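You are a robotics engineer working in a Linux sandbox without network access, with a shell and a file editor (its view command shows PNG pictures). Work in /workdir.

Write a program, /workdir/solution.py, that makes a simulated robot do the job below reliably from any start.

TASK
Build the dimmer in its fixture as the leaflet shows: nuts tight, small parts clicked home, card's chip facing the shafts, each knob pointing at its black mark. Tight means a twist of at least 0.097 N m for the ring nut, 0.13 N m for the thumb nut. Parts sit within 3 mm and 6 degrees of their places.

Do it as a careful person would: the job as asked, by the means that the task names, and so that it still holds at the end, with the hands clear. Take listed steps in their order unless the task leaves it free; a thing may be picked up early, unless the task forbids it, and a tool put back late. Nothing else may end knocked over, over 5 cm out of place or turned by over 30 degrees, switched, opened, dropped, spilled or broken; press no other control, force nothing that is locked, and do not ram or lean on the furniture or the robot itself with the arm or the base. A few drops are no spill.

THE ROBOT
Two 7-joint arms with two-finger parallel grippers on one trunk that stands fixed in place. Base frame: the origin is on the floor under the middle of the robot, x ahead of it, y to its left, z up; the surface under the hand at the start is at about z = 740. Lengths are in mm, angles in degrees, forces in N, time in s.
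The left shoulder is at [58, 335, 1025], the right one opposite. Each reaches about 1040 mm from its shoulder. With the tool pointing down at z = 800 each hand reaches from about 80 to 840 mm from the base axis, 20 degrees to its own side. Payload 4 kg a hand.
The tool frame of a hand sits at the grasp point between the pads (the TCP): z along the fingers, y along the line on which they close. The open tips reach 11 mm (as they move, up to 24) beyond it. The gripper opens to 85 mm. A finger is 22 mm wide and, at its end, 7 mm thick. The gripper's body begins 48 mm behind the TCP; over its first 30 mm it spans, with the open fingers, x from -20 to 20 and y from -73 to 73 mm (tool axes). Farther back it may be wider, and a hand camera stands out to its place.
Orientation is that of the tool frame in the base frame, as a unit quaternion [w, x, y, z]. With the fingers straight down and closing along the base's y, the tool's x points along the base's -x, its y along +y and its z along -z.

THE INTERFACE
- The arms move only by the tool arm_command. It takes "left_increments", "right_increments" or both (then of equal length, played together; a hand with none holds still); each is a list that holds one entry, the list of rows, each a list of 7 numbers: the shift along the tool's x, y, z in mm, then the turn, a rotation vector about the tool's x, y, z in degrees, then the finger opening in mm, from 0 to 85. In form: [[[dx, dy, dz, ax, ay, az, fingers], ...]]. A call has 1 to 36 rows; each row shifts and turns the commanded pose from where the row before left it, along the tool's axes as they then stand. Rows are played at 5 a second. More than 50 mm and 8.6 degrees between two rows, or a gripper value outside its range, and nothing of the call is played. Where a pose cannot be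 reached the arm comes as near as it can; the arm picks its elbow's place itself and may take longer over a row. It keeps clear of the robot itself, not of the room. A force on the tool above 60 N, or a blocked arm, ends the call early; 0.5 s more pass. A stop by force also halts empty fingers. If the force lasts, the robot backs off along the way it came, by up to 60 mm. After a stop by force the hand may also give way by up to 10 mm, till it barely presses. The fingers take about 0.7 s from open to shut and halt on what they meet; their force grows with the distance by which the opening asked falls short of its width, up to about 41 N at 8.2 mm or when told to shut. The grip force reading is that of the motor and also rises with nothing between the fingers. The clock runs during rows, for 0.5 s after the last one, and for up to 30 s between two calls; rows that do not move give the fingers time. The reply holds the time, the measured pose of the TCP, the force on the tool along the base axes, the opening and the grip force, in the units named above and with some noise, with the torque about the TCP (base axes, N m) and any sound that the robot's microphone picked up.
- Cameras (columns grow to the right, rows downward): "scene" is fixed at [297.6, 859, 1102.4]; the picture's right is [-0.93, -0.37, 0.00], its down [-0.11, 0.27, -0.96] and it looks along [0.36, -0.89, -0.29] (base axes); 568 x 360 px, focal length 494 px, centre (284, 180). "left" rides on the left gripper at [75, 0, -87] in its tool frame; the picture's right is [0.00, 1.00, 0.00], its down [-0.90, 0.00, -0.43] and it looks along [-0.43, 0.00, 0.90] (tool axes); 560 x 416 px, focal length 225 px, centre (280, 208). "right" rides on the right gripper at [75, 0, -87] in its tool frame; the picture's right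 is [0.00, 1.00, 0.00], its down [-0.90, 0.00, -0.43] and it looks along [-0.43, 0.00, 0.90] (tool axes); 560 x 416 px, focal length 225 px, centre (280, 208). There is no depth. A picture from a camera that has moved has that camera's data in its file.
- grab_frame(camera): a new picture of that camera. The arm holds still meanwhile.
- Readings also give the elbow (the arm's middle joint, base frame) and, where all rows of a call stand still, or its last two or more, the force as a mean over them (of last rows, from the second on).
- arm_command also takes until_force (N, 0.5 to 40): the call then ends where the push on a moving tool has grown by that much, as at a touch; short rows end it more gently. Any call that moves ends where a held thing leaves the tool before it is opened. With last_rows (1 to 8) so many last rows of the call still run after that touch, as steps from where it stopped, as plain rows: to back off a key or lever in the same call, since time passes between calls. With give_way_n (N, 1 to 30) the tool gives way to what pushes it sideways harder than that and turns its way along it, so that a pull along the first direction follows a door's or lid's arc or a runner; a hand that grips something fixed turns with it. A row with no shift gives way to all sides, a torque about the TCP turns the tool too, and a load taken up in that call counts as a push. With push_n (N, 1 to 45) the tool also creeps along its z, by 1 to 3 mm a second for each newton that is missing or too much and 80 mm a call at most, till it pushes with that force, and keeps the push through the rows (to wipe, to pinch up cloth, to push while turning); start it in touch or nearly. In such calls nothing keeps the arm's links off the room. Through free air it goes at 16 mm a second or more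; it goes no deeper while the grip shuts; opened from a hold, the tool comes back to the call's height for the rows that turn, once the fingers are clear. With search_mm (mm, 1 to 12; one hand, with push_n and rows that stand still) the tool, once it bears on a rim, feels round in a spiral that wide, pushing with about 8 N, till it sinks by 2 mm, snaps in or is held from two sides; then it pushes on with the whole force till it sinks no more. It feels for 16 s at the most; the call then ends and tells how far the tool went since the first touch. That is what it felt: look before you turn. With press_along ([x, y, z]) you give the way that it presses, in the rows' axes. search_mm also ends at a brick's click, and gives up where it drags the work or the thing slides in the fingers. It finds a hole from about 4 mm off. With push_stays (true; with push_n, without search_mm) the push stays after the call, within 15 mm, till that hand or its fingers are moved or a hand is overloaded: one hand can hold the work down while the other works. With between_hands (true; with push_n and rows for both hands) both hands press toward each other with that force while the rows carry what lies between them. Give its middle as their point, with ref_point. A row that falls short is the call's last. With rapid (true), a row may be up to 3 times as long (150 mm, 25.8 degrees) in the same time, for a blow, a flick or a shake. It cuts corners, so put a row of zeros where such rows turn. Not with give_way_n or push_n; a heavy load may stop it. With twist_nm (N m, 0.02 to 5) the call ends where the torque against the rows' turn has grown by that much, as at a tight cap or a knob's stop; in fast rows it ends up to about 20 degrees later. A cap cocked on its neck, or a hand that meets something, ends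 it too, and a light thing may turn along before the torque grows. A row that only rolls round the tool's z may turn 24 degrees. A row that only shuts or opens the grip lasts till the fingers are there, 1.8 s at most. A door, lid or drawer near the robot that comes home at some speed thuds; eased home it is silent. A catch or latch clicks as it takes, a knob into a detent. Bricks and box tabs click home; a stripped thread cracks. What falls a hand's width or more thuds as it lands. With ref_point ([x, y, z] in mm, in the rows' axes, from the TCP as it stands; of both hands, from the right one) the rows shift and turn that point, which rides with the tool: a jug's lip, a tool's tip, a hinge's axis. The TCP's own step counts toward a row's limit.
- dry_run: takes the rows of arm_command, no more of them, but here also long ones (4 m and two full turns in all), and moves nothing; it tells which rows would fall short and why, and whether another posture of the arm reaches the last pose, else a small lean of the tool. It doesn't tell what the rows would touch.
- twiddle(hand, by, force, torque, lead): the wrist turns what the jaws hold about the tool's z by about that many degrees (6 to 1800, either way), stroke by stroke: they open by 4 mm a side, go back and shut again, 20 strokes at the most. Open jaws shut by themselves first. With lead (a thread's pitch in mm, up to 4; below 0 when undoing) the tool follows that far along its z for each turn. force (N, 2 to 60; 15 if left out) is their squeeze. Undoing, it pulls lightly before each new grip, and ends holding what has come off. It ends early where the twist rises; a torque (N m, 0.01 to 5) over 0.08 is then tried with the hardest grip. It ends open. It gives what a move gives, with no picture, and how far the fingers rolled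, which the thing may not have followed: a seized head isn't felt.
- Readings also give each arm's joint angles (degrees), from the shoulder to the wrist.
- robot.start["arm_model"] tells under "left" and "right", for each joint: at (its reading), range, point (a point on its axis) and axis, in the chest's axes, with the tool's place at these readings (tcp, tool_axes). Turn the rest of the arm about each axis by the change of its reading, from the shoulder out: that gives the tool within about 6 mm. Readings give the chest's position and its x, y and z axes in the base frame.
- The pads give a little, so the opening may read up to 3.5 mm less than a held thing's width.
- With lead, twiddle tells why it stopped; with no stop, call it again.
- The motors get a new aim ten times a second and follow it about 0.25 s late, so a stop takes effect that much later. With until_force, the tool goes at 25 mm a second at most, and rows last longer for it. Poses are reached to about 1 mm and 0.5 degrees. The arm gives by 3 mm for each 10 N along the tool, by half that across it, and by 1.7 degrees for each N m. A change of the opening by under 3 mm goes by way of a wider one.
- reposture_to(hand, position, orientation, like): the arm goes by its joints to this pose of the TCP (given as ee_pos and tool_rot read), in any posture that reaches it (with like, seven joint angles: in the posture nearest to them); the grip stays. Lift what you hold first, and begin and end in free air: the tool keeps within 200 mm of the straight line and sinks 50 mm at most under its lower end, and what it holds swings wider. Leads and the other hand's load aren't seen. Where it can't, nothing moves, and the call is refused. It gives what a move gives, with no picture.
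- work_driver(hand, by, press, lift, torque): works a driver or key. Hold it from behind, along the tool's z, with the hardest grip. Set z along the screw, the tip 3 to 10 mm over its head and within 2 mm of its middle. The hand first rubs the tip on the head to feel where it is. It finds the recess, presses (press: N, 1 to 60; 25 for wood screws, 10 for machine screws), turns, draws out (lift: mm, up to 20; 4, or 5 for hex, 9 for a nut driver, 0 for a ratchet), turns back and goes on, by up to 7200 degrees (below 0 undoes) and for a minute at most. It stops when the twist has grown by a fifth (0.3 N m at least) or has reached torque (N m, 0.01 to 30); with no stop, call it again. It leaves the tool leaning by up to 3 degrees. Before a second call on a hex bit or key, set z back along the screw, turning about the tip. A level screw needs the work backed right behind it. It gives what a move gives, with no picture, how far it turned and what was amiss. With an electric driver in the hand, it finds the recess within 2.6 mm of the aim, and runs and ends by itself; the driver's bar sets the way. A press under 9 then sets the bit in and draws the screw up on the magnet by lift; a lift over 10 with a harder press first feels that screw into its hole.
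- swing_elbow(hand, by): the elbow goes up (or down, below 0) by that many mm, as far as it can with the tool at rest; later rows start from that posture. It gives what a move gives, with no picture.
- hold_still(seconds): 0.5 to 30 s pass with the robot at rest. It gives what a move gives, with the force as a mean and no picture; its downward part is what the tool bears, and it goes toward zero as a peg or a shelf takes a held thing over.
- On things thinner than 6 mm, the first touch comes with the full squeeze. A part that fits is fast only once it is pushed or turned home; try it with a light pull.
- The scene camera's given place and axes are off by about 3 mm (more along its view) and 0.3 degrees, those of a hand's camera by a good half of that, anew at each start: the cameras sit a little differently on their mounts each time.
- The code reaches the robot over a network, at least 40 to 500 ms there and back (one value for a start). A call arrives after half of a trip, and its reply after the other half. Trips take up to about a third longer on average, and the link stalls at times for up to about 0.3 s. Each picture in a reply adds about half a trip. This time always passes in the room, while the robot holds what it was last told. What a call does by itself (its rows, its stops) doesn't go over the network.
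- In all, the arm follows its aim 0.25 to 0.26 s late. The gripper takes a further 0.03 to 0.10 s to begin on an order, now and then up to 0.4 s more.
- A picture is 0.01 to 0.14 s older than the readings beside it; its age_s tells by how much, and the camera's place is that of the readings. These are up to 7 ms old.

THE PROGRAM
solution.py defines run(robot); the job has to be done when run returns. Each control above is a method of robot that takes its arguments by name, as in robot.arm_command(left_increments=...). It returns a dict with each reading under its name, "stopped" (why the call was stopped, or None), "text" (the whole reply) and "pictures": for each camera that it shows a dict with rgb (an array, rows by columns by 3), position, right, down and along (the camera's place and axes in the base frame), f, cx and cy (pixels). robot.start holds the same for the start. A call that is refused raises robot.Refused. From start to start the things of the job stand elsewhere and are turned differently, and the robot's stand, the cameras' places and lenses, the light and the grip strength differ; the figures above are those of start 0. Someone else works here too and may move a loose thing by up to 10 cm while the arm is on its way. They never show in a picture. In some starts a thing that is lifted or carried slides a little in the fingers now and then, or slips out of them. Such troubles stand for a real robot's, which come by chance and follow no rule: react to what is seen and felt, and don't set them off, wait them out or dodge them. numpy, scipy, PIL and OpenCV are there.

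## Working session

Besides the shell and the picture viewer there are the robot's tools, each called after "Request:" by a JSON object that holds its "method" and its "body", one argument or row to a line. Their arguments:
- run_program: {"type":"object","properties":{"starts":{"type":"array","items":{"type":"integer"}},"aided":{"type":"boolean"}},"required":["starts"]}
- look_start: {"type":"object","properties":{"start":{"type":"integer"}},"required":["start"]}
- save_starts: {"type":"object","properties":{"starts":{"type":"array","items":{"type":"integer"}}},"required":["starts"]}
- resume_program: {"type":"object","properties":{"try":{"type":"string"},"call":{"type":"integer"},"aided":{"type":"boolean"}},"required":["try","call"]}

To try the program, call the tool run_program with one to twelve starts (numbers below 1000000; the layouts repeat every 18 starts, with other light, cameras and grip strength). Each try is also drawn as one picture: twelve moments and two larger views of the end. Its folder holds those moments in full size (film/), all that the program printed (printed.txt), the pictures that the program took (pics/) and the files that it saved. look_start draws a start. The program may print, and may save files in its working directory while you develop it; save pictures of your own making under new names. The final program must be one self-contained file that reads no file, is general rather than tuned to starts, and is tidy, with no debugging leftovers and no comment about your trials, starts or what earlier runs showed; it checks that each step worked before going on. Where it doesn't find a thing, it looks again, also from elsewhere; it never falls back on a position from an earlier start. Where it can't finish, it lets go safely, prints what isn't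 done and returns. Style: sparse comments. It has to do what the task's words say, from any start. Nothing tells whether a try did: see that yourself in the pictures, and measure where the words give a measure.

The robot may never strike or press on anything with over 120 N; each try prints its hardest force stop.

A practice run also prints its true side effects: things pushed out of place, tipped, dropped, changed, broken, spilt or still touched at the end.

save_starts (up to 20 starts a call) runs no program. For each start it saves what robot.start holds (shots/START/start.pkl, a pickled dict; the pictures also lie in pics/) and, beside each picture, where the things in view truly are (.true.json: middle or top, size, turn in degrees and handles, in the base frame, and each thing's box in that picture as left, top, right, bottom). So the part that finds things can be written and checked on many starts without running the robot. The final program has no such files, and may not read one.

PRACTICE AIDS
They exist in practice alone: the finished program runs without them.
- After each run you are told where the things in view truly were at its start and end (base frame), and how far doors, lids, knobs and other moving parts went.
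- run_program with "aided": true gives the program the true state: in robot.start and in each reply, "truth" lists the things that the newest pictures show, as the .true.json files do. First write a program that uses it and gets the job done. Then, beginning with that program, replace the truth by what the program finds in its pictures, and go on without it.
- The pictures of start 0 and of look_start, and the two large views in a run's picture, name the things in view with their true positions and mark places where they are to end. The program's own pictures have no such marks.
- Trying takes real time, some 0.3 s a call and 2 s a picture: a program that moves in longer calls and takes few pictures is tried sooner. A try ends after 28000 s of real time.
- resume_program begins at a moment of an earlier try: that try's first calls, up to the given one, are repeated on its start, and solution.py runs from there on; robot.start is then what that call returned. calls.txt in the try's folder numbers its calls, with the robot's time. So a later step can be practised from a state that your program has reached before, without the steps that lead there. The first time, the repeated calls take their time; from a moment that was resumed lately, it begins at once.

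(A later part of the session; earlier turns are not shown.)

```bash
cd /workdir && wc -l src/*.py && cat build.py
```

```text
  242 src/a_core.py
  179 src/b_shapes.py
  213 src/c_vision.py
  131 src/d_plan.py
  195 src/e_find.py
  414 src/f_job.py
   31 src/z_dev.py
 1405 total
import glob,sys
# python build.py [dev files...]  -> solution.py ; without arguments the final program
src=''.join(open(f).read() for f in sorted(glob.glob('/workdir/src/[a-y]*.py')))
if len(sys.argv)>1: src+='\n'+open('/workdir/src/z_dev.py').read()+''.join('\n'+open(f).read() for f in sys.argv[1:])
open('/workdir/solution.py','w').write(src); compile(src,'solution.py','exec')
```

```bash
cd /workdir && cat src/a_core.py src/b_shapes.py
```

```text
"""Builds the four-channel dimmer in its fixture. Lengths in mm, angles in degrees, forces in N."""
import dataclasses
import functools
import itertools

import cv2
import numpy as np
from scipy.spatial.transform import Rotation

X, Y, Z = np.eye(3)
FLIP = np.diag([-1.0, 1.0, -1.0])


class Trouble(Exception):
    """A step did not work."""


# ---------------------------------------------------------------- geometry

def rot(v):
    return cv2.Rodrigues(np.radians(np.asarray(v, float)))[0]


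def rotvec(R):
    return Rotation.from_matrix(R[:3, :3]).as_rotvec(degrees=True)


def pose(p=(0, 0, 0), R=np.eye(3)):
    T = np.eye(4)
    T[:3, :3], T[:3, 3] = R, p
    return T


def flat(x, y, z, yaw=0.0):
    return pose((x, y, z), rot(Z * yaw))


def inv(T):
    return pose(-T[:3, :3].T @ T[:3, 3], T[:3, :3].T)


def apply(T, P):
    return np.asarray(P, float) @ T[:3, :3].T + T[:3, 3]


def shifted(T, d):
    return pose(T[:3, 3] + d, T[:3, :3])


def apart(A, B):
    return np.linalg.norm(A[:2, 3] - B[:2, 3])


def unit(v):
    return v / (np.linalg.norm(v, axis=-1, keepdims=True) + 1e-9)


def wrap(a):
    return (a + 180) % 360 - 180


def heading(v):
    return np.degrees(np.arctan2(v[1], v[0]))


def around(angles):
    a = np.radians(angles)
    return np.stack([np.cos(a), np.sin(a), 0 * a], -1)


def between(a, b):
    return np.degrees(np.arccos(np.clip(unit(a) @ unit(b), -1, 1)))


def swing(a, b):
    """The shortest rotation vector that takes direction a to b."""
    return unit(np.cross(a, b)) * between(a, b)


def downward(p, yaw=0.0, lean=0.0, toward=0.0):
    """A tool pose with the fingers down, their tips leaning in the direction toward."""
    return pose(p, rot(rot(Z * toward) @ -Y * lean) @ rot(Z * yaw) @ FLIP)


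def tip_depth(opening):
    """How far the finger tips reach beyond the TCP."""
    return np.sqrt(57.1 ** 2 - (opening / 2 - 4.9) ** 2) - 32.4


# ---------------------------------------------------------------- arms

UPPER_ARM, FOREARM, HAND = 420.8, 314.4, 309.5
REACH = 729.0


class Arm:
    def __init__(self, robot, name):
        self.robot, self.name = robot, name
        self.side = 1 if name == "left" else -1
        chest = np.array(robot.start["chest position"], float)
        joints = np.array(robot.start["arm_model"][name]["point"], float)
        self.shoulder = chest + [joints[0, 0], joints[0, 1], joints[1, 2]]
        self.fingers, self.fixture, self.load = 85.0, None, None
        self.read(robot.start)
        self.aim = self.now
        self.eye = Eye(robot.start["pictures"][name], self.now)

    def read(self, reply):
        w, x, y, z = reply[self.name + "_tool_rot"]
        self.now = pose(reply[self.name + "_ee_pos"], Rotation.from_quat([x, y, z, w]).as_matrix())
        self.winding = -self.side * reply[self.name + "_joint angles"][6]
        self.width = reply[self.name + "_width"]
        self.force = np.array(reply[self.name + "_force"], float)
        self.reply = reply
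        return reply

    @property
    def at(self):
        return self.now[:3, 3]

    def bearing(self, p):
        return heading(p - self.shoulder)

    def stretch(self, T):
        return np.linalg.norm(T[:3, 3] - HAND * T[:3, 2] - self.shoulder)

    def wrist_angles(self, T):
        """Bend of the wrist and roll of the hand (0 in mid range), with the elbow up and a little out."""
        span = T[:3, 3] - HAND * T[:3, 2] - self.shoulder
        d, along = np.linalg.norm(span), unit(span)
        a = min((UPPER_ARM ** 2 - FOREARM ** 2 + d * d) / (2 * d), UPPER_ARM)
        up = rot(along * -12 * self.side) @ unit(Z - along * along[2])
        forearm = span - a * along - np.sqrt(UPPER_ARM ** 2 - a * a) * up
        seen = T[:3, :3].T @ forearm
        return between(forearm, T[:3, 2]), heading(seen)

    def reaches(self, T, limit=REACH):
        if not 330 < self.stretch(T) <= limit:
            return False
        bend, roll = self.wrist_angles(T)
        return 18 < bend < 110 and abs(roll) < 163

    def eased(self, T, limit=REACH - 4):
        """T, leaned just enough to be within reach."""
        axis = rot(Z * self.bearing(T[:3, 3])) @ -Y
        for lean in range(60):
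            out = pose(T[:3, 3], rot(axis * lean) @ T[:3, :3])
            if self.stretch(out) <= limit:
                break
        return out

    def split(self, T, winding=0.0):
        """T's orientation as a lean and a yaw, the yaw counted along the roll joint's range."""
        lean = swing(-Z, T[:3, 2])
        yaw = heading((rot(-lean) @ T[:3, :3] @ FLIP)[:, 0])
        middle = self.bearing(T[:3, 3]) + 180 + winding + wrap(self.wrist_angles(T)[1] - winding)
        return lean, middle + wrap(yaw - middle)

    def path(self, targets, speed):
        """Poses a row apart along straight lines through the targets, from the commanded pose."""
        path = [self.aim]
        lean1, yaw1 = self.split(self.aim, self.winding)
        for T in targets:
            lean0, yaw0, (lean1, yaw1) = lean1, yaw1, self.split(T)
            if np.linalg.norm(rotvec(inv(path[-1]) @ T)) < 20 and apart(T, path[-1]) < 35:
                yaw1 = yaw0 + wrap(yaw1 - yaw0)
            turn = np.hypot(np.linalg.norm(lean1 - lean0), yaw1 - yaw0)
            start = path[-1][:3, 3]
            n = int(np.ceil(max(np.linalg.norm(T[:3, 3] - start) / speed, turn / 7.5, 0.1) - 1e-3))
            for s in np.arange(1, n + 1) / n:
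                R = rot(lean0 + s * (lean1 - lean0)) @ rot(Z * (yaw0 + s * (yaw1 - yaw0))) @ FLIP
                path.append(pose(start + s * (T[:3, 3] - start), R))
        return path

    def rows(self, targets, fingers=None, speed=45.0, rest=0):
        self.fingers = self.fingers if fingers is None else float(np.clip(fingers, 0, 85))
        path = self.path(targets, speed)
        steps = [inv(a) @ b for a, b in zip(path, path[1:])]
        return [[*map(float, T[:3, 3]), *map(float, rotvec(T)), self.fingers] for T in steps] + [self.still()] * rest

    def still(self):
        return [0.0] * 6 + [self.fingers]

    def follow(self, rows, reply, free=True):
        """Keeps track of the commanded pose, which the tool misses by a little each time."""
        self.read(reply)
        for row in rows:
            self.aim = self.aim @ pose(row[:3], rot(row[3:6]))
        miss = inv(self.aim) @ self.now
        far, turn = self.error(self.aim)
        if "on the row's line" in reply["text"] and any(rows[0][:3]):
            way = unit(np.array(rows[0][:3]))
            self.aim = self.aim @ pose(way * (way @ miss[:3, 3]))
        elif not free or reply["stopped"] or "now the measured" in reply["text"]:
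            self.aim = self.now
        elif np.linalg.norm(self.force) < 3 and not any(rows[-1][:6]):
            share = 0.35 if far < 2 and turn < 1 else 0.8
            self.aim = self.aim @ pose(share * miss[:3, 3], rot(share * rotvec(miss)))

    def play(self, rows, **options):
        for i in range(0, len(rows), 36):
            reply = self.robot.arm_command(**{self.name + "_increments": [rows[i:i + 36]]}, **options)
            self.follow(rows[i:i + 36], reply, not {"push_n", "give_way_n"} & set(options))
            if reply["stopped"]:
                break
        return self.reply

    def go(self, *targets, fingers=None, speed=45.0, rest=0, **options):
        return self.play(self.rows(targets, fingers, speed, rest), **options)

    def error(self, T):
        return np.linalg.norm(T[:3, 3] - self.at), np.linalg.norm(rotvec(inv(self.now) @ T))

    def settle(self, T, within=0.8, tries=3, **options):
        """Goes to T and corrects what the tool misses it by."""
        for _ in range(tries):
            self.go(T, rest=3, **options)
            far, turn = self.error(T)
            if self.reply["stopped"] or (far < within and turn < 0.8):
                break

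    def grip(self, fingers):
        self.fingers = float(fingers)
        return self.play([self.still()] * 2)

    def look(self):
        picture = self.robot.grab_frame(camera=self.name)["pictures"][self.name]
        self.eye.mounts = self.eye.mounts[-14:] + [inv(self.now) @ camera_pose(picture)]
        return View(self.eye, picture, self.width)


def together(moves, rest=0):
    """Plays the rows of both arms at once; moves maps each arm to its rows."""
    n = max(map(len, moves.values())) + rest
    for i in range(0, n, 36):
        piece = {arm: (rows + [arm.still()] * n)[i:min(i + 36, n)] for arm, rows in moves.items()}
        reply = next(iter(moves)).robot.arm_command(**{arm.name + "_increments": [piece[arm]] for arm in moves})
        for arm in moves:
            arm.follow(piece[arm], reply)
        if reply["stopped"]:
            break
    return reply


# ---------------------------------------------------------------- shapes

class Shape:
    """Edges to look for, and the boxes and upright cylinders that hide them or stand in the way."""

    def __init__(self, step=2.0):
        self.step = step
        self.points, self.tangents, self.radii = np.zeros((0, 3)), np.zeros((0, 3)), np.zeros(0)
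        self.boxes, self.cylinders = np.zeros((0, 6)), np.zeros((0, 5))

    def edge(self, points, tangents, radius=0.0):
        self.points = np.vstack([self.points, points])
        self.tangents = np.vstack([self.tangents, np.broadcast_to(tangents, points.shape)])
        self.radii = np.append(self.radii, np.broadcast_to(radius, len(points)))
        return self

    def line(self, a, b, radius=0.0):
        a, b = np.array(a, float), np.array(b, float)
        n = int(np.clip(np.linalg.norm(b - a) / self.step - 1, 1, 24))
        return self.edge(np.linspace(a, b, n + 2)[1:-1], unit(b - a), radius)

    def rod(self, a, b, radius):
        return self.line(a, b, radius).line(a, b, -radius)

    def ball(self, centre, radius):
        return self.edge(np.tile(centre, (24, 1)), around(np.arange(24) * 15), radius)

    def frame(self, x, y, hx, hy, z):
        for s in (-1, 1):
            self.line((x + s * hx, y - hy, z), (x + s * hx, y + hy, z))
            self.line((x - hx, y + s * hy, z), (x + hx, y + s * hy, z))
        return self

    def circle(self, x, y, z, r, span=180):
        n = int(max(8, np.radians(2 * span) * r / self.step))
        out = around(span * ((2 * np.arange(n) + 1) / n - 1))
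        return self.edge((x, y, z) + r * out, np.cross(Z, out))

    def box(self, x, y, hx, hy, z0, z1, edges="top"):
        self.boxes = np.vstack([self.boxes, [x, y, (z0 + z1) / 2, hx, hy, (z1 - z0) / 2]])
        if "top" in edges:
            self.frame(x, y, hx, hy, z1)
        if "foot" in edges:
            self.frame(x, y, hx, hy, z0)
        if "sides" in edges:
            for a, b in itertools.product((-hx, hx), (-hy, hy)):
                self.line((x + a, y + b, z0), (x + a, y + b, z1))
        return self

    def cylinder(self, x, y, r, z0, z1, edges="top sides"):
        self.cylinders = np.vstack([self.cylinders, [x, y, (z0 + z1) / 2, r, (z1 - z0) / 2]])
        if "top" in edges:
            self.circle(x, y, z1, r)
        if "foot" in edges:
            self.circle(x, y, z0, r)
        if "sides" in edges:
            self.rod((x, y, z0), (x, y, z1), r)
        return self

    def outline(self, eye):
        """The edge points, those of round sides moved out to where the eye sees them."""
        return self.points + unit(np.cross(self.tangents, self.points - eye)) * self.radii[:, None]

    def hides(self, eye, P, margin=-0.35):
        D = eye - P
        D = np.where(abs(D) < 1e-6, 1e-6, D)[:, None]
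        off = self.boxes[:, :3] - P[:, None]
        half = np.maximum(self.boxes[:, 3:] + margin, 0.05)
        a, b = (off - half) / D, (off + half) / D
        hit = (np.maximum(np.minimum(a, b).max(2), 0) < np.minimum(np.maximum(a, b).min(2), 1)).any(1)
        off = self.cylinders[:, :3] - P[:, None]
        r, half = self.cylinders[:, 3] + margin, self.cylinders[:, 4] + margin
        dd, od = (D[..., :2] ** 2).sum(2), (off * D)[..., :2].sum(2)
        chord = np.sqrt(np.maximum(od * od - dd * ((off[..., :2] ** 2).sum(2) - r * r), 0))
        a, b = (off[..., 2] - half) / D[..., 2], (off[..., 2] + half) / D[..., 2]
        enter = np.maximum(np.maximum((od - chord) / dd, np.minimum(a, b)), 0)
        return hit | (enter < np.minimum((od + chord) / dd, np.maximum(a, b))).any(1)

    def distance(self, P):
        """From each point to the nearest solid; below 0 inside."""
        out = abs(P[:, None] - self.boxes[:, :3]) - self.boxes[:, 3:]
        off = P[:, None] - self.cylinders[:, :3]
        rim = np.stack([np.hypot(off[..., 0], off[..., 1]), abs(off[..., 2])], 2) - self.cylinders[:, 3:]
        return np.hstack([np.linalg.norm(np.maximum(d, 0), axis=2) + np.minimum(d.max(2), 0)
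                          for d in (out, rim)]).min(1)

    def solids(self):
        """For each solid, points along its rims and corners."""
        found = []
        for x, y, z, hx, hy, hz in self.boxes:
            rims = Shape(3.0).box(x, y, hx, hy, z - hz, z + hz, "top foot sides")
            found.append(np.vstack([rims.points, (x, y, z) + CORNERS * (hx, hy, hz)]))
        for x, y, z, r, hz in self.cylinders:
            found.append(Shape(3.0).cylinder(x, y, r, z - hz, z + hz, "top foot").points)
        return found

    def skin(self):
        return np.vstack(self.solids)

    def bounds(self):
        return self.skin.min(0), self.skin.max(0)

    def radius(self):
        return np.linalg.norm(self.skin[:, :2], axis=1).max()


CORNERS = np.array(list(itertools.product((-1.0, 1.0), repeat=3)))


@functools.lru_cache(maxsize=None)
def gripper(opening):
    """The hand in its tool frame."""
    shape, half, tip = Shape(), opening / 2, tip_depth(opening)
    for s in (-1, 1):
        shape.box(0, s * (half + 3.5), 11, 3.5, tip - 38, tip, "")
        shape.box(0, s * (half + 7), 11, 7, tip - 38, tip - 24, "")
        shape.box(0, s * (half + 14), 18, 14, tip - 56, tip - 38, "")
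    shape.box(0, 0, 20, 52 + half / 2, -80, tip - 56, "")
    return shape.box(0, 0, 42, 60, -200, -78, "").box(70, 0, 28, 25, -120, -97, "")


CHANNELS = {"red": 60.0, "yellow": 20.0, "green": -20.0, "blue": -60.0}
SHAFT_X, LENS_X, STUD_Y = -10.0, 18.0, 100.0
PINS = ((17, 78), (-17, 78), (17, -70), (-17, -78))


def fixture_shape():
    shape = Shape(5.0).box(0, 0, 49.5, 144.3, 0, 6).box(0, 0, 37.7, 123.5, 6, 12).box(0, 0, 28.8, 114.6, 12, 14)
    for x, y in itertools.product((-40, 40), (-135, 135)):
        shape.circle(x, y, 7.4, 3)
    for x, y in PINS:
        shape.cylinder(x, y, 3.4, 14, 20).cylinder(x, y, 1.6, 20, 27, "")
    for y in (-STUD_Y, STUD_Y):
        shape.cylinder(0, y, 4.25, 14, 42).cylinder(0, y, 2.0, 42, 57, "")
    return shape


def board_shape():
    shape = Shape(3.5).box(0, 0, 24, 85, 0, 1.6)
    for x, y in PINS:
        shape.circle(x, y, 1.6, 2)
    for y in CHANNELS.values():
        shape.box(SHAFT_X, y, 8.3, 8.3, 1.6, 13, "").cylinder(SHAFT_X, y, 8.25, 13, 21.8, "top")
        shape.cylinder(SHAFT_X, y, 3.8, 21.8, 35.5, "sides").cylinder(SHAFT_X, y, 3, 35.5, 49)
    shape.box(13, 40, 10.3, 12.5, 1.6, 8.5).box(13, 0, 3.8, 15, 1.6, 8.4).frame(13, 0, 1.5, 12.8, 8.4)
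    return shape.box(13, -28, 6, 3, 1.6, 9, "").box(13, -52, 6, 3, 1.6, 9, "")


def cover_shape():
    shape = Shape(4.0).box(0, 0, 29, 113, 0, 30, "top foot sides")
    for y in CHANNELS.values():
        shape.circle(SHAFT_X, y, 30, 4.2).circle(SHAFT_X, y, 30, 11.75, 125).circle(SHAFT_X, y, 30, 13.8, 125)
        shape.circle(LENS_X, y, 30, 3.9).circle(LENS_X, y, 30, 6.6).circle(LENS_X, y, 30, 8.9)
    return shape.circle(0, STUD_Y, 30, 3).circle(0, -STUD_Y, 30, 3)


def tray_shape():
    shape = Shape(3.0).box(0, 0, 45, 90, 0, 4).box(25, 45, 3.8, 15, 4, 11)
    for y in (-67.5, -22.5, 22.5, 67.5):
        shape.cylinder(-25, y, 7.2, 4, 9.5, "top").circle(-25, y, 9.5, 4.1)
    return shape.box(25, -33, 6, 3, 4, 15, "").box(25, -57, 6, 3, 4, 15, "")


FIXTURE, BOARD, COVER, TRAY = fixture_shape(), board_shape(), cover_shape(), tray_shape()
RELAY = Shape().box(0, 0, 7.5, 9.5, 0, 18, "top foot sides")
CARD = Shape().box(0, 0, 0.8, 12, 0, 19, "top sides").box(-1.8, 0, 1, 6, 9, 17, "")
FUSE = Shape().box(0, 0, 2.2, 16, -2.2, 2.2, "").rod((0, -16, 0), (0, 16, 0), 3)
THUMB_NUT = Shape().cylinder(0, 0, 8.7, 4, 12, "top foot sides").cylinder(0, 0, 5, 0, 4, "").circle(0, 0, 12, 2.7)
RING_NUT = Shape(1.5).cylinder(0, 0, 7.3, 0, 9, "top foot sides").circle(0, 0, 9, 4.1)
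LENS = Shape(1.5).cylinder(0, 0, 6, 6, 12.5, "foot sides").cylinder(0, 0, 3.3, 0, 6, "foot sides")
LENS.ball((0, 0, 12), 6).cylinder(0, 0, 4.3, 12.5, 16.2, "").cylinder(0, 0, 2, 16, 17.7, "")
DOME = Shape().cylinder(0, 0, 5.9, 12.9, 13).cylinder(0, 0, 4.3, 13, 16.2).cylinder(0, 0, 2, 16, 17.7)
KNOB = Shape().cylinder(0, 0, 10.1, 0, 17, "foot sides").cylinder(0, 0, 9.4, 17, 18, "top")
```

```bash
cd /workdir && cat src/c_vision.py src/d_plan.py
```

```text
# ---------------------------------------------------------------- pictures

HUES = {"red": (-28, 35, 0.25), "orange": (-62, -28, 0.25), "yellow": (-108, -62, 0.14), "green": (-168, -108, 0.2),
        "blue": (95, 138, 0.3), "bench": (138, 185, 0.16)}
LABEL = {name: k for k, name in enumerate(["other", "pale", "dark", "hidden", *HUES])}


def camera_pose(picture):
    u, _, vt = np.linalg.svd(np.stack([picture["right"], picture["down"], picture["along"]], 1))
    return pose(picture["position"], u @ vt)


class Eye:
    """A hand's camera: its given mount, and how it truly sits and magnifies."""

    def __init__(self, picture, tool):
        self.mounts = [inv(tool) @ camera_pose(picture)]
        self.errors = np.zeros(7)

    @property
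    def mount(self):
        turns = [rotvec(inv(self.mounts[0]) @ T) for T in self.mounts]
        return pose(np.median([T[:3, 3] for T in self.mounts], 0), self.mounts[0][:3, :3] @ rot(np.median(turns, 0)))


class View:
    def __init__(self, eye, picture, opening=None):
        self.eye, self.rgb, self.opening, self.on_hand = eye, picture["rgb"], opening, opening is not None
        self.given, self.given_f = camera_pose(picture), picture["f"]
        self.centre = np.array([picture["cx"], picture["cy"]]) - 0.5
        self.tool = self.given @ inv(eye.mount)
        self.size = np.array(self.rgb.shape[1::-1])

    @property
    def camera(self):
        return self.given @ pose(self.eye.errors[:3], rot(self.eye.errors[3:6]))

    @property
    def f(self):
        return self.given_f * (1 + self.eye.errors[6] / 100)

    def smooth(self):
        return cv2.GaussianBlur(self.rgb.astype(np.float32), (0, 0), 0.6)

    def edges(self):
        """For eight directions, how clearly (0 to 255) an edge runs across it at each pixel."""
        gx, gy = (cv2.Sobel(self.smooth, cv2.CV_32F, k, 1 - k, scale=1 / 8) for k in (1, 0))
        xx, xy, yy = (gx * gx).sum(2), (gx * gy).sum(2), (gy * gy).sum(2)
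        steep = [np.sqrt(np.maximum(xx * c * c + xy * 2 * c * s + yy * s * s, 0))
                 for c, s in around(np.arange(8) * 22.5)[:, :2].astype(np.float32)]
        return np.stack([cv2.GaussianBlur(255 * np.maximum(steep[k] - steep[k - 4], 0) / (steep[k] + 8), (0, 0), 0.8)
                         .astype(np.uint8) for k in range(8)])

    def labels(self):
        """The colour class of each pixel, with the light's cast taken from the blue bench."""
        r, g, b = cv2.split(np.log(self.smooth + 8))
        red, blue = r - g, b - g
        bench = (abs(red + 0.37) < 0.13) & (abs(blue - 0.21) < 0.1) & (g > 4.2)
        if bench.sum() > 3000:
            red, blue = red - 0.35 - np.median(red[bench]), blue + 0.21 - np.median(blue[bench])
        hue, strength = np.degrees(np.arctan2(blue, red)), np.hypot(red, blue)
        labels = np.where(strength < 0.14, LABEL["pale"], 0).astype(np.uint8)
        for name, (low, high, least) in HUES.items():
            labels[((hue - low) % 360 < high - low) & (strength > least)] = LABEL[name]
        labels[(labels == LABEL["bench"]) & (blue > 0.37)] = LABEL["blue"]
        labels[self.smooth.max(2) < 42] = LABEL["dark"]
        for box in gripper(round(self.opening)).boxes[:-2] if self.on_hand else ():
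            corners = self.project(apply(self.tool, box[:3] + CORNERS * (box[3:] + 0.5)))
            cv2.fillConvexPoly(labels, cv2.convexHull(np.rint(corners).astype(np.int32)), LABEL["hidden"])
        return labels

    def holes(self):
        """Small dark spots with light all round them."""
        light = self.smooth.max(2)
        round_ = cv2.getStructuringElement(cv2.MORPH_ELLIPSE, (21, 21))
        return (light < 0.5 * cv2.morphologyEx(light, cv2.MORPH_CLOSE, round_)) & (self.labels != LABEL["hidden"])

    def project(self, P):
        Q = apply(inv(self.camera), P)
        return self.centre + self.f * Q[..., :2] / np.maximum(Q[..., 2:], 1)

    def colour(self, P):
        u = self.project(P).astype(np.float32)
        return cv2.remap(self.smooth, u.reshape(1, -1, 2), None, cv2.INTER_LINEAR).reshape(P.shape)

    def meets(self, pixels, z):
        """Where the rays through these pixels reach the height z."""
        q = (np.asarray(pixels, float) - self.centre) / self.f
        rays = np.concatenate([q, np.ones(q.shape[:-1] + (1,))], -1) @ self.camera[:3, :3].T
        return self.camera[:3, 3] + rays * (z - self.camera[2, 3]) / np.minimum(rays[..., 2:], -1e-3)

    def shows(self, P, others=(), margin=0.7):
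        """Which points lie in the picture, hidden neither by the hand nor by the other things."""
        u, eye = self.project(P), self.camera[:3, 3]
        ok = ((u > 4) & (u < self.size - 5)).all(1)
        hand = [(gripper(round(self.opening)), self.tool, margin)] if self.on_hand else []
        for shape, T, grown in hand + [(*other, -0.35) for other in others]:
            ok &= ~shape.hides(apply(inv(T), eye), apply(inv(T), P), grown)
        return ok

    def visible(self, shape, T, others=()):
        """The shape's edge points in sight, their pixels and the edges' normals in the picture."""
        P = apply(T, shape.outline(apply(inv(T), self.camera[:3, 3])))
        ok = self.shows(P, [(shape, T), *others])
        P, u = P[ok], self.project(P[ok])
        along = unit(self.project(P + 0.1 * shape.tangents[ok] @ T[:3, :3].T) - u)
        return P, u, along[:, ::-1] * (-1, 1)

    def match(self, shape, T, reach, others=()):
        """For each edge point: how it moves the edge in the picture, how far off the found edge is, its weight."""
        P, u, normal = self.visible(shape, T, others)
        if not len(P):
            return P, P, np.zeros(0), np.zeros(0)
        s = np.arange(-reach - 1, reach + 1.01, 0.25)
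        profile = 0
        for k in (-1, 0, 1):
            q = ((u + k * normal[:, ::-1] * (1, -1))[:, None] + s[:, None] * normal[:, None]).astype(np.float32)
            profile = profile + cv2.remap(self.smooth, q[..., 0], q[..., 1], cv2.INTER_CUBIC,
                                          borderMode=cv2.BORDER_REPLICATE) / 3
        steep, s = np.linalg.norm(profile[:, 4:] - profile[:, :-4], axis=2), s[3:-3]
        a, b, c = steep[:, :-2], steep[:, 1:-1], steep[:, 2:]
        score = b * ((b >= a) & (b > c)) * np.exp(-0.85 * (s / reach) ** 2)
        best = np.arange(len(P)), score.argmax(1)
        off = s[best[1]] + 0.125 * (a - c)[best] / np.minimum((a - 2 * b + c)[best], -1e-6)
        weight = np.clip((b[best] - 3) / 17, 0, 1) * (score[best] > 0)
        slope = np.stack([((self.project(P + 0.01 * axis) - u) * normal).sum(1) * 100 for axis in (X, Y, Z)], 1)
        return P, slope, np.clip(off, -reach, reach), weight


def motion_rows(frame, P, slope):
    """How shifts and turns in this frame move the edges."""
    P, slope = apply(inv(frame), P), slope @ frame[:3, :3]
    return np.hstack([slope, np.radians(np.cross(P, slope))])


def robust_step(J, off, weight, x, loose, reach):
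    prior, step = 0.25 / (np.asarray(loose, float) + 1e-4) ** 2, np.zeros(len(x))
    for k in range(8):
        w = weight / (1 + ((J @ step - off) / (reach * (0.6 if k < 2 else 0.25))) ** 2)
        step = np.linalg.solve(J.T @ (J * w[:, None]) + np.diag(prior), J.T @ (w * off) - prior * x)
    return step


def support(shape, T, views, others=()):
    """The share of the edge points in sight that lie on an edge, and their number."""
    found = [view.match(shape, T, 2.0, others)[2:] for view in views]
    off, weight = map(np.concatenate, zip(*found))
    return (np.minimum(3 * weight, 1) * np.exp(-off ** 2)).sum() / (len(off) + len(shape.points) / 16), len(off)


STANDING = (20, 20, 0, 0, 0, 20)


def fit(shape, T, views, loose=STANDING, reaches=(3, 2.5, 2, 1.5, 1.5), frame=None, others=(), start=None):
    """Moves the shape onto the pictures' edges; loose tells how freely it may shift and turn in the frame."""
    frame = T if frame is None else frame
    first = np.eye(4) if start is None else inv(frame) @ start @ inv(T) @ frame
    x = np.concatenate([first[:3, 3], rotvec(first)])
    for reach in reaches:
        moved = frame @ pose(x[:3], rot(x[3:]))
        P, slope, off, weight = map(np.concatenate, zip(*[view.match(shape, moved @ inv(frame) @ T, reach, others)
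                                                          for view in views]))
        x += robust_step(motion_rows(pose(moved[:3, 3], frame[:3, :3]), P, slope), off, weight, x, loose, reach)
    return frame @ pose(x[:3], rot(x[3:])) @ inv(frame) @ T


def grid(span, step, axes=(X, Y)):
    ticks = np.arange(-int(span / step), int(span / step) + 1) * step
    return np.array(list(itertools.product(ticks, repeat=len(axes)))) @ np.array(axes)


def sweep(shape, poses, shifts, views, others=()):
    """The shifted pose whose edges the pictures show best, and its score."""
    best = -1.0, poses[0]
    for T in poses:
        total, count = np.zeros(len(shifts)), 4
        for view in views:
            P, _, normal = view.visible(shape, T, others)
            thin = len(P) // 250 + 1
            u = np.rint(view.project(P[::thin] + shifts[:, None])).astype(int).clip(0, view.size - 1)
            way = np.rint(heading(normal[::thin].T) / 22.5).astype(int) % 8
            total += view.edges[way, u[..., 1], u[..., 0]].sum(1) * (thin / 255)
            count += len(P)
        if total.max() / count > best[0]:
            best = total.max() / count, shifted(T, shifts[total.argmax()])
    return best[1], best[0]


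def turned(T, angles):
    return [pose(T[:3, 3], rot(Z * a) @ T[:3, :3]) for a in angles]


def calibrate(eye, T, views, others=()):
    """Finds the camera's errors and the fixture's pose together, from views on all sides of it."""
    first, x = T, np.concatenate([np.zeros(6), eye.errors])
    loose = (10, 10, 3, 0.05, 0.05, 3, 2, 2, 2, 0.4, 0.4, 0.4, 1)
    for reach in (5, 4, 3, 3, 2, 2, 1.5, 1.5, 1.5):
        rows = []
        for view in views:
            P, slope, off, weight = view.match(FIXTURE, T, reach, others)
            Q = apply(inv(view.camera), P)
            zoom = ((slope @ view.camera[:3, :2]) * Q[:, :2]).sum(1) / 100
            rows.append((np.column_stack([motion_rows(T, P, slope), -motion_rows(view.camera, P, slope), zoom]),
                         off, weight))
        x += robust_step(*map(np.concatenate, zip(*rows)), x, loose, reach)
        T, eye.errors = first @ pose(x[:3], rot(x[3:6])), x[6:].copy()
    return T


# ---------------------------------------------------------------- parts and grips

@dataclasses.dataclass(eq=False)
class Grip:
    """The tool's pose in a part's frame before the fingers shut, and after."""
    tool: np.ndarray
    shut: np.ndarray
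    width: float
    cost: float


def grips(places, width, low, yaws, pitches=range(-40, 41, 5), cost=0.0):
    """Tool poses in a part's frame whose lowest finger corner is at the height low."""
    found = []
    for (x, y), yaw, pitch in itertools.product(places, yaws, pitches):
        R = rot(Z * yaw) @ FLIP @ rot(Y * pitch)
        tip = np.array([x, y, low + 11 * abs(R[2, 0])]) + R[:, 0] * 10 * R[2, 0]
        tool = pose(tip - tip_depth(width) * R[:, 2], R)
        found.append(Grip(tool, tool, width, cost + abs(pitch) / 5))
    return found


def clearance(P, others, enough=8.0):
    """The least distance from the points to these things, up to enough."""
    least = enough
    for shape, T in others:
        Q = apply(inv(T), P)
        Q = Q[((Q > shape.bounds[0] - enough) & (Q < shape.bounds[1] + enough)).all(1)]
        if len(Q):
            least = min(least, shape.distance(Q).min())
    return least


def room(shape, T, others, enough=8.0):
    """The least distance between a shape and these things, up to enough."""
    near = [(other, U) for other, U in others
            if np.linalg.norm(T[:2, 3] - U[:2, 3]) < other.radius + shape.radius + enough]
    if not near:
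        return enough
    theirs = np.vstack([apply(U, other.skin) for other, U in near])
    return min(clearance(apply(T, shape.skin), near, enough), clearance(theirs, [(shape, T)], enough))


@dataclasses.dataclass(eq=False)
class Kind:
    """A sort of part. It looks the same after a turn by period (0 if round); face is the piece that shows its colours."""
    name: str
    shape: Shape
    colours: tuple
    period: int = 0
    grips: list = ()
    face: Shape = None
    bore: float = 0.0


@dataclasses.dataclass(eq=False)
class Thing:
    kind: Kind
    pose: np.ndarray
    score: float = 1.0

    def __iter__(self):
        return iter((self.kind.shape, self.pose))

    @property
    def at(self):
        return self.pose[:3, 3]


ALL_ROUND = range(0, 360, 15)
OFF_POINTER = [yaw for yaw in ALL_ROUND if abs(wrap(2 * yaw)) <= 120]
fixture_kind = Kind("fixture", FIXTURE, ("orange",), 180)
tray_kind = Kind("tray", TRAY, ("pale",), 360)
board_kind = Kind("board", BOARD, ("green",), 360,
                  [grip for y in CHANNELS.values() for yaw in ALL_ROUND if abs(wrap(2 * yaw)) >= 90
                   for grip in grips([(SHAFT_X, y)], 16.5, 13.5, [yaw], cost=abs(y) / 10 - abs(wrap(2 * yaw)) / 90)])
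cover_kind = Kind("cover", COVER, ("pale",), 360,
                  [grip for y in range(-60, 61, 20) for grip in grips([(0, y)], 58, 10, (90, 270), cost=abs(y) / 5)])
relay_kind = Kind("relay", RELAY, ("blue",), 180,
                  grips([(0, 0)], 19, 11, (0, 180)) + grips([(0, 0)], 15, 11, (90, 270)))
card_kind = Kind("card", CARD, ("red",), 360, grips([(-1, 0)], 3.6, 12, (90, 270)))
fuse_kind = Kind("fuse", FUSE, ("pale", "other"), 180, grips([(0, 0)], 32, -1.8, (0, 180)))
thumb_kind = Kind("thumb nut", THUMB_NUT, ("yellow", "orange"), 0, grips([(0, 0)], 17.6, 4.5, ALL_ROUND), bore=2.6)
ring_kind = Kind("ring nut", RING_NUT, ("pale", "dark"), 0, grips([(0, 0)], 14.6, 2, ALL_ROUND),
                 Shape().cylinder(0, 0, 7.3, 8.8, 9), 3.7)
lens_kinds = {colour: Kind(colour + " lens", LENS, (colour,), 0, grips([(0, 0)], 12, 8, ALL_ROUND), DOME)
              for colour in CHANNELS}
knob_kinds = {colour: Kind(colour + " knob", KNOB, (colour,), 0, grips([(0, 0)], 20.4, 7, OFF_POINTER))
              for colour in CHANNELS}
NUTS = (thumb_kind, ring_kind)
SMALL = [relay_kind, *NUTS, *lens_kinds.values(), *knob_kinds.values()]
SPARE, RELEASE = 9.0, 5.0


def rough_grips(kind):
    """For moving a large part nearer: the hand may also lean across it, and the part tips to match."""
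    own = grips([(0, y) for y in (-80, -40, 0, 40, 80)], 58, 6, (90, 270)) if kind is cover_kind else kind.grips
    found = []
    for grip, roll in itertools.product(own, (0, -6, 6, -12, 12) if kind.shape.radius > 50 else (0,)):
        tip = grip.tool[:3, 3] + tip_depth(grip.width) * grip.tool[:3, 2]
        tipped = pose(tip + Z * abs(roll) * grip.width / 100, rot(unit(grip.tool[:3, 0] * (1, 1, 0)) * roll)) @ pose(-tip)
        found.append(Grip(tipped @ grip.tool, grip.tool, grip.width, grip.cost + abs(roll) * 1.5 + abs(tip[1]) / 10))
    return found


def posture_cost(arm, tool, opening, others):
    """How awkward it is to work at this pose, and to come down to it."""
    inward = -arm.side * (tool[1, 3] - arm.fixture[1, 3])
    if inward > 220 or not arm.reaches(tool):
        return np.inf
    gap = room(gripper(round(opening)), tool, others, 5.0)
    return ((5 - gap) ** 2 / 2 + 30 * (gap < 0.5) + max(inward, 0) / 100 + max(arm.stretch(tool) - 715, 0) / 10
            + (max(abs(arm.wrist_angles(tool)[1]) - 100, 0) / 30) ** 2)


def choose(arms, choices, T, goals, here, there, spare=SPARE):
    """The cheapest arm, grip and goal for taking a part from T; goals are in the fixture's frame."""
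    best, known = (60.0, None, None, None), {}
    for grip in sorted(choices, key=lambda grip: grip.cost):
        for arm in arms if grip.cost < best[0] else ():
            cost = grip.cost + posture_cost(arm, T @ grip.tool, grip.width + spare, here)
            for goal in goals if cost < best[0] else ():
                tool = arm.fixture @ goal @ grip.shut
                key = arm, *np.round(tool[:3].ravel(), 1)
                if key not in known:
                    known[key] = posture_cost(arm, tool, grip.width + RELEASE, there), arm.split(tool)[1]
                total = cost + known[key][0] + abs(known[key][1] - arm.split(T @ grip.tool)[1]) / 200
                best = min(best, (total, arm, grip, goal), key=lambda plan: plan[0])
    return best
```

```bash
cd /workdir && cat src/e_find.py
```

```text
# ---------------------------------------------------------------- finding things

def coloured(labels, colours):
    return np.isin(labels, [LABEL[name] for name in colours])


CELL = 4.0


def seen_from_above(views, colours, middle, height):
    """A grid of points at this height over the bench, and the share of views in which each has these colours."""
    P = middle + np.stack([*np.mgrid[-100:101, -140:141] * CELL, np.full((201, 281), height)], 2)
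    total, seen = np.zeros((2, *P.shape[:2]), np.float32)
    for view in views:
        u = view.project(P).astype(np.float32)
        labels = cv2.remap(view.labels, u, None, cv2.INTER_NEAREST, borderValue=LABEL["hidden"])
        total += coloured(labels, colours)
        seen += labels != LABEL["hidden"]
    return P, np.where(seen > 0, total / np.maximum(seen, 1), 0.25).astype(np.float32)


def slab_guesses(kind, views, middle, count):
    """Poses at which a large part's top face fits the colours seen from above."""
    _, _, z, hx, hy, hz = kind.shape.boxes[0]
    P, chart = seen_from_above(views, kind.colours, middle, z + hz)
    n = int((np.hypot(hx, hy) + 12) / CELL)
    Q = np.stack([*np.mgrid[-n:n + 1, -n:n + 1] * CELL, np.zeros((2 * n + 1, 2 * n + 1))], 2)
    yaws, scores = np.arange(-88, 92, 4), []
    for yaw in yaws:
        out = abs(Q @ rot(Z * yaw))[..., :2] - (hx, hy)
        face = (out.max(2) < 0) & (out.max(2) > (-12 if kind is fixture_kind else -hx))
        bands = [(abs(out[..., k] - 8) < 5) & (out[..., 1 - k] < 0) for k in (0, 1)]
        scores.append(np.minimum(*[cv2.filter2D(chart, -1, np.float32(face / face.sum() - band / band.sum()))
                                   for band in bands]))
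    best, yaw = np.max(scores, 0), yaws[np.argmax(scores, 0)]
    for _ in range(count):
        peak = np.unravel_index(best.argmax(), best.shape)
        if best[peak] > 0.2:
            yield flat(*P[peak][:2], middle[2], yaw[peak]), best[peak]
        best[np.linalg.norm(P - P[peak], axis=2) < 70] = 0


def settle_on(kind, T, views, others=(), span=5.0, turn=3.0):
    """The part's pose near T as its edges show it."""
    angles = np.arange(-turn, turn + 0.1, 1.5 if kind.shape.radius > 50 else 6)
    T, _ = sweep(kind.shape, turned(T, angles), grid(span, max(span / 6, 0.6)), views, others)
    T = fit(kind.shape, T, views, others=others)
    return Thing(kind, T, support(kind.shape, T, views, others)[0])


def find_large(kind, views, middle, others=()):
    found = []
    for T, _ in slab_guesses(kind, views, middle, 4):
        if clearance(apply(T, [(0, 0, 1)]), others) > 0:
            near = [view for view in views if view.shows(apply(T, kind.shape.points[::5])).mean() > 0.2]
            found += [settle_on(kind, guess, near, others, 12, 4.5) for guess in turned(T, (0, 180)) if near]
        if found and max(thing.score for thing in found) > 0.6:
            break
    return max(found, key=lambda thing: thing.score, default=None)


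def floor_under(p, table, others):
    """The height of the bench, the fixture or the tray at p."""
    heights = [table]
    for shape, T in [thing for thing in others if thing.kind in (fixture_kind, tray_kind)]:
        x, y, _ = apply(inv(T), p)
        heights += [T[2, 3] + z + hz for bx, by, z, hx, hy, hz in shape.boxes
                    if hx > 20 and abs(x - bx) < hx and abs(y - by) < hy]
    return max(heights)


def silhouette(view, kind, T, on_bench=True):
    """The share of the part's colours on its face, less that just outside its outline; None if too little shows."""
    corners = view.project(apply(T, kind.shape.skin))
    low, high = np.floor(corners.min(0) - 6).astype(int), np.ceil(corners.max(0) + 7).astype(int)
    if (low < -6).any() or (high > view.size + 6).any():
        return None
    low, high = np.maximum(low, 0), np.minimum(high, view.size)
    labels = view.labels[low[1]:high[1], low[0]:high[0]]

    def paint(solids):
        mask = np.zeros(labels.shape, np.uint8)
        for P in solids:
            u = np.rint(8 * (view.project(apply(T, P)) - low)).astype(np.int32)
            cv2.fillConvexPoly(mask, cv2.convexHull(u), 1, shift=3)
        return mask

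    whole = paint(kind.shape.solids)
    inside = cv2.erode(paint((kind.face or kind.shape).solids), None) > paint([bore(kind)] if kind.bore else [])
    band = cv2.dilate(whole, None, iterations=3) > cv2.dilate(whole, None)
    clear, own = labels != LABEL["hidden"], coloured(labels, kind.colours)
    if (inside & clear).sum() <= 0.7 * inside.sum() or not (band & clear).any():
        return None
    ground = (labels[band & clear] == LABEL["bench"]).mean() if on_bench else 1
    return (own[inside & clear].mean() - own[band & clear].mean()) * min(0.6 + ground, 1)


def bore(kind):
    return kind.bore * around(ALL_ROUND) + Z * kind.shape.bounds[1][2]


def hull(pixels):
    """The middle and the area of the pixels' convex hull."""
    m = cv2.moments(cv2.convexHull(pixels.astype(np.float32)))
    return np.array([m["m10"], m["m01"]]) / (m["m00"] + 1e-9), m["m00"]


def blobs(mask):
    mask = cv2.morphologyEx(mask.astype(np.uint8), cv2.MORPH_OPEN, np.ones((2, 2), np.uint8))
    contours = cv2.findContours(mask, cv2.RETR_LIST, cv2.CHAIN_APPROX_SIMPLE)[0]
    return [hull(contour - 0.5) for contour in contours if cv2.contourArea(contour, True) < -2]


def small_guesses(kind, view, middle, others):
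    """Poses at which a blob of the part's colour, or a nut's dark hole, has about the right size."""
    signs = [(shape.skin, coloured(view.labels, kind.colours)) for shape in (kind.shape, kind.face) if shape]
    if kind.bore:
        signs.append((bore(kind), view.holes))
    for P, mask in signs:
        for pixel, area in blobs(mask):
            p = view.meets(pixel, middle[2] + P[:, 2].mean())
            if abs(p[0] - middle[0]) < 400 and abs(p[1] - middle[1]) < 560:
                T = flat(*p[:2], floor_under(p, middle[2], others))
                centre, expected = hull(view.project(apply(T, P)))
                if 0.35 * expected < area < 1.8 * expected:
                    yield shifted(T, p - view.meets(centre, p[2]))


def hole_light(view, kind, T):
    """The brightness of the middle of a part's top, as a share of that around it."""
    top = Z * kind.shape.skin[:, 2].max()
    middle, rim = (view.colour(apply(T, top + r * around(np.arange(0, 360, 30)))).sum(1) for r in (1.0, 5.6))
    return middle.mean() / (np.median(rim) + 1)


def pointer(view, T):
    """The heading of the white line on a knob's top, and how clearly it stands out."""
    radii, across = np.arange(2.0, 8.3, 0.5), np.arange(-2.5, 2.6, 0.25)
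    angles = np.arange(0, 360, 4)
    white = view.colour(apply(T, Z * 18.3 + radii[:, None, None] * around(angles))).min(2)
    ground, along = np.median(white), np.percentile(white, 35, axis=0)
    angle, aside = angles[white.mean(0).argmax()], 0.0
    for _ in range(3):
        out, side = around([angle, angle + 90])
        P = Z * 18.3 + radii[:, None, None] * out + (across + aside)[:, None] * side
        strip = view.colour(apply(T, P)).min(2) - ground
        weight = np.maximum(strip - 0.4 * strip.max(1, keepdims=True), 1e-3)
        slope, aside = np.polyfit(radii, aside + (weight * across).sum(1) / weight.sum(1), 1)
        angle += np.degrees(slope)
    return heading(T[:3, :3] @ around(angle)), (along.max() - ground) / (along.max() + 1)


def sighting(kind, view, T, table, others):
    """The part near T in this view, scored by outline, edges and marks."""
    if kind.period:
        thing = settle_on(kind, T, [view], others, 1.5, 90)
    else:
        T = fit(kind.shape, T, [view], (20, 20, 0, 0, 0, 0), (2, 1.5, 1.5), others=others)
        thing = Thing(kind, T, support(kind.shape, T, [view], others)[0])
    thing.score = (silhouette(view, kind, thing.pose, T[2, 3] < table + 1) or 0) * min(0.3 + thing.score, 1)
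    if (hole_light(view, kind, thing.pose) < 0.6) != (kind in NUTS):
        thing.score *= 0.4
    if kind.shape in (KNOB, RELAY):
        angle, clearly = pointer(view, thing.pose)
        if (clearly > 0.2) != (kind.shape is KNOB):
            thing.score *= 0.6
        if kind.shape is KNOB:
            thing.pose = flat(*thing.at, angle)
    return thing


def find_small(views, middle, others, reach=np.inf, centre=None):
    """The small parts that stand in these views, the surest first."""
    found = []
    for kind, view in itertools.product(SMALL, views):
        for T in small_guesses(kind, view, middle, others):
            if centre is not None and np.linalg.norm(T[:2, 3] - centre[:2]) > reach:
                continue
            free = all(clearance(apply(T, [Z * (10 if other.kind is tray_kind and kind.shape is LENS else 4)]), [other]) > 3
                       for other in others)
            in_sight = view.shows(apply(T, [Z * kind.shape.bounds[1][2]]), others)[0]
            if free and in_sight and (silhouette(view, kind, T, False) or 0) > 0.3:
                thing = sighting(kind, view, T, middle[2], others)
                agree = [silhouette(second, kind, thing.pose, False) for second in views if second is not view
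                         and second.shows(apply(thing.pose, kind.shape.skin), others).mean() > 0.8]
                agree = [share for share in agree if share is not None]
                thing.score *= np.clip(0.6 + np.mean(agree), 0.6, 1) if agree else 0.95
                found.append(thing)
    kept = []
    for thing in sorted(found, key=lambda thing: -thing.score):
        if thing.score > 0.45 and all(np.linalg.norm(thing.at - other.at) > 12 for other in kept):
            kept.append(thing)
    return kept
```

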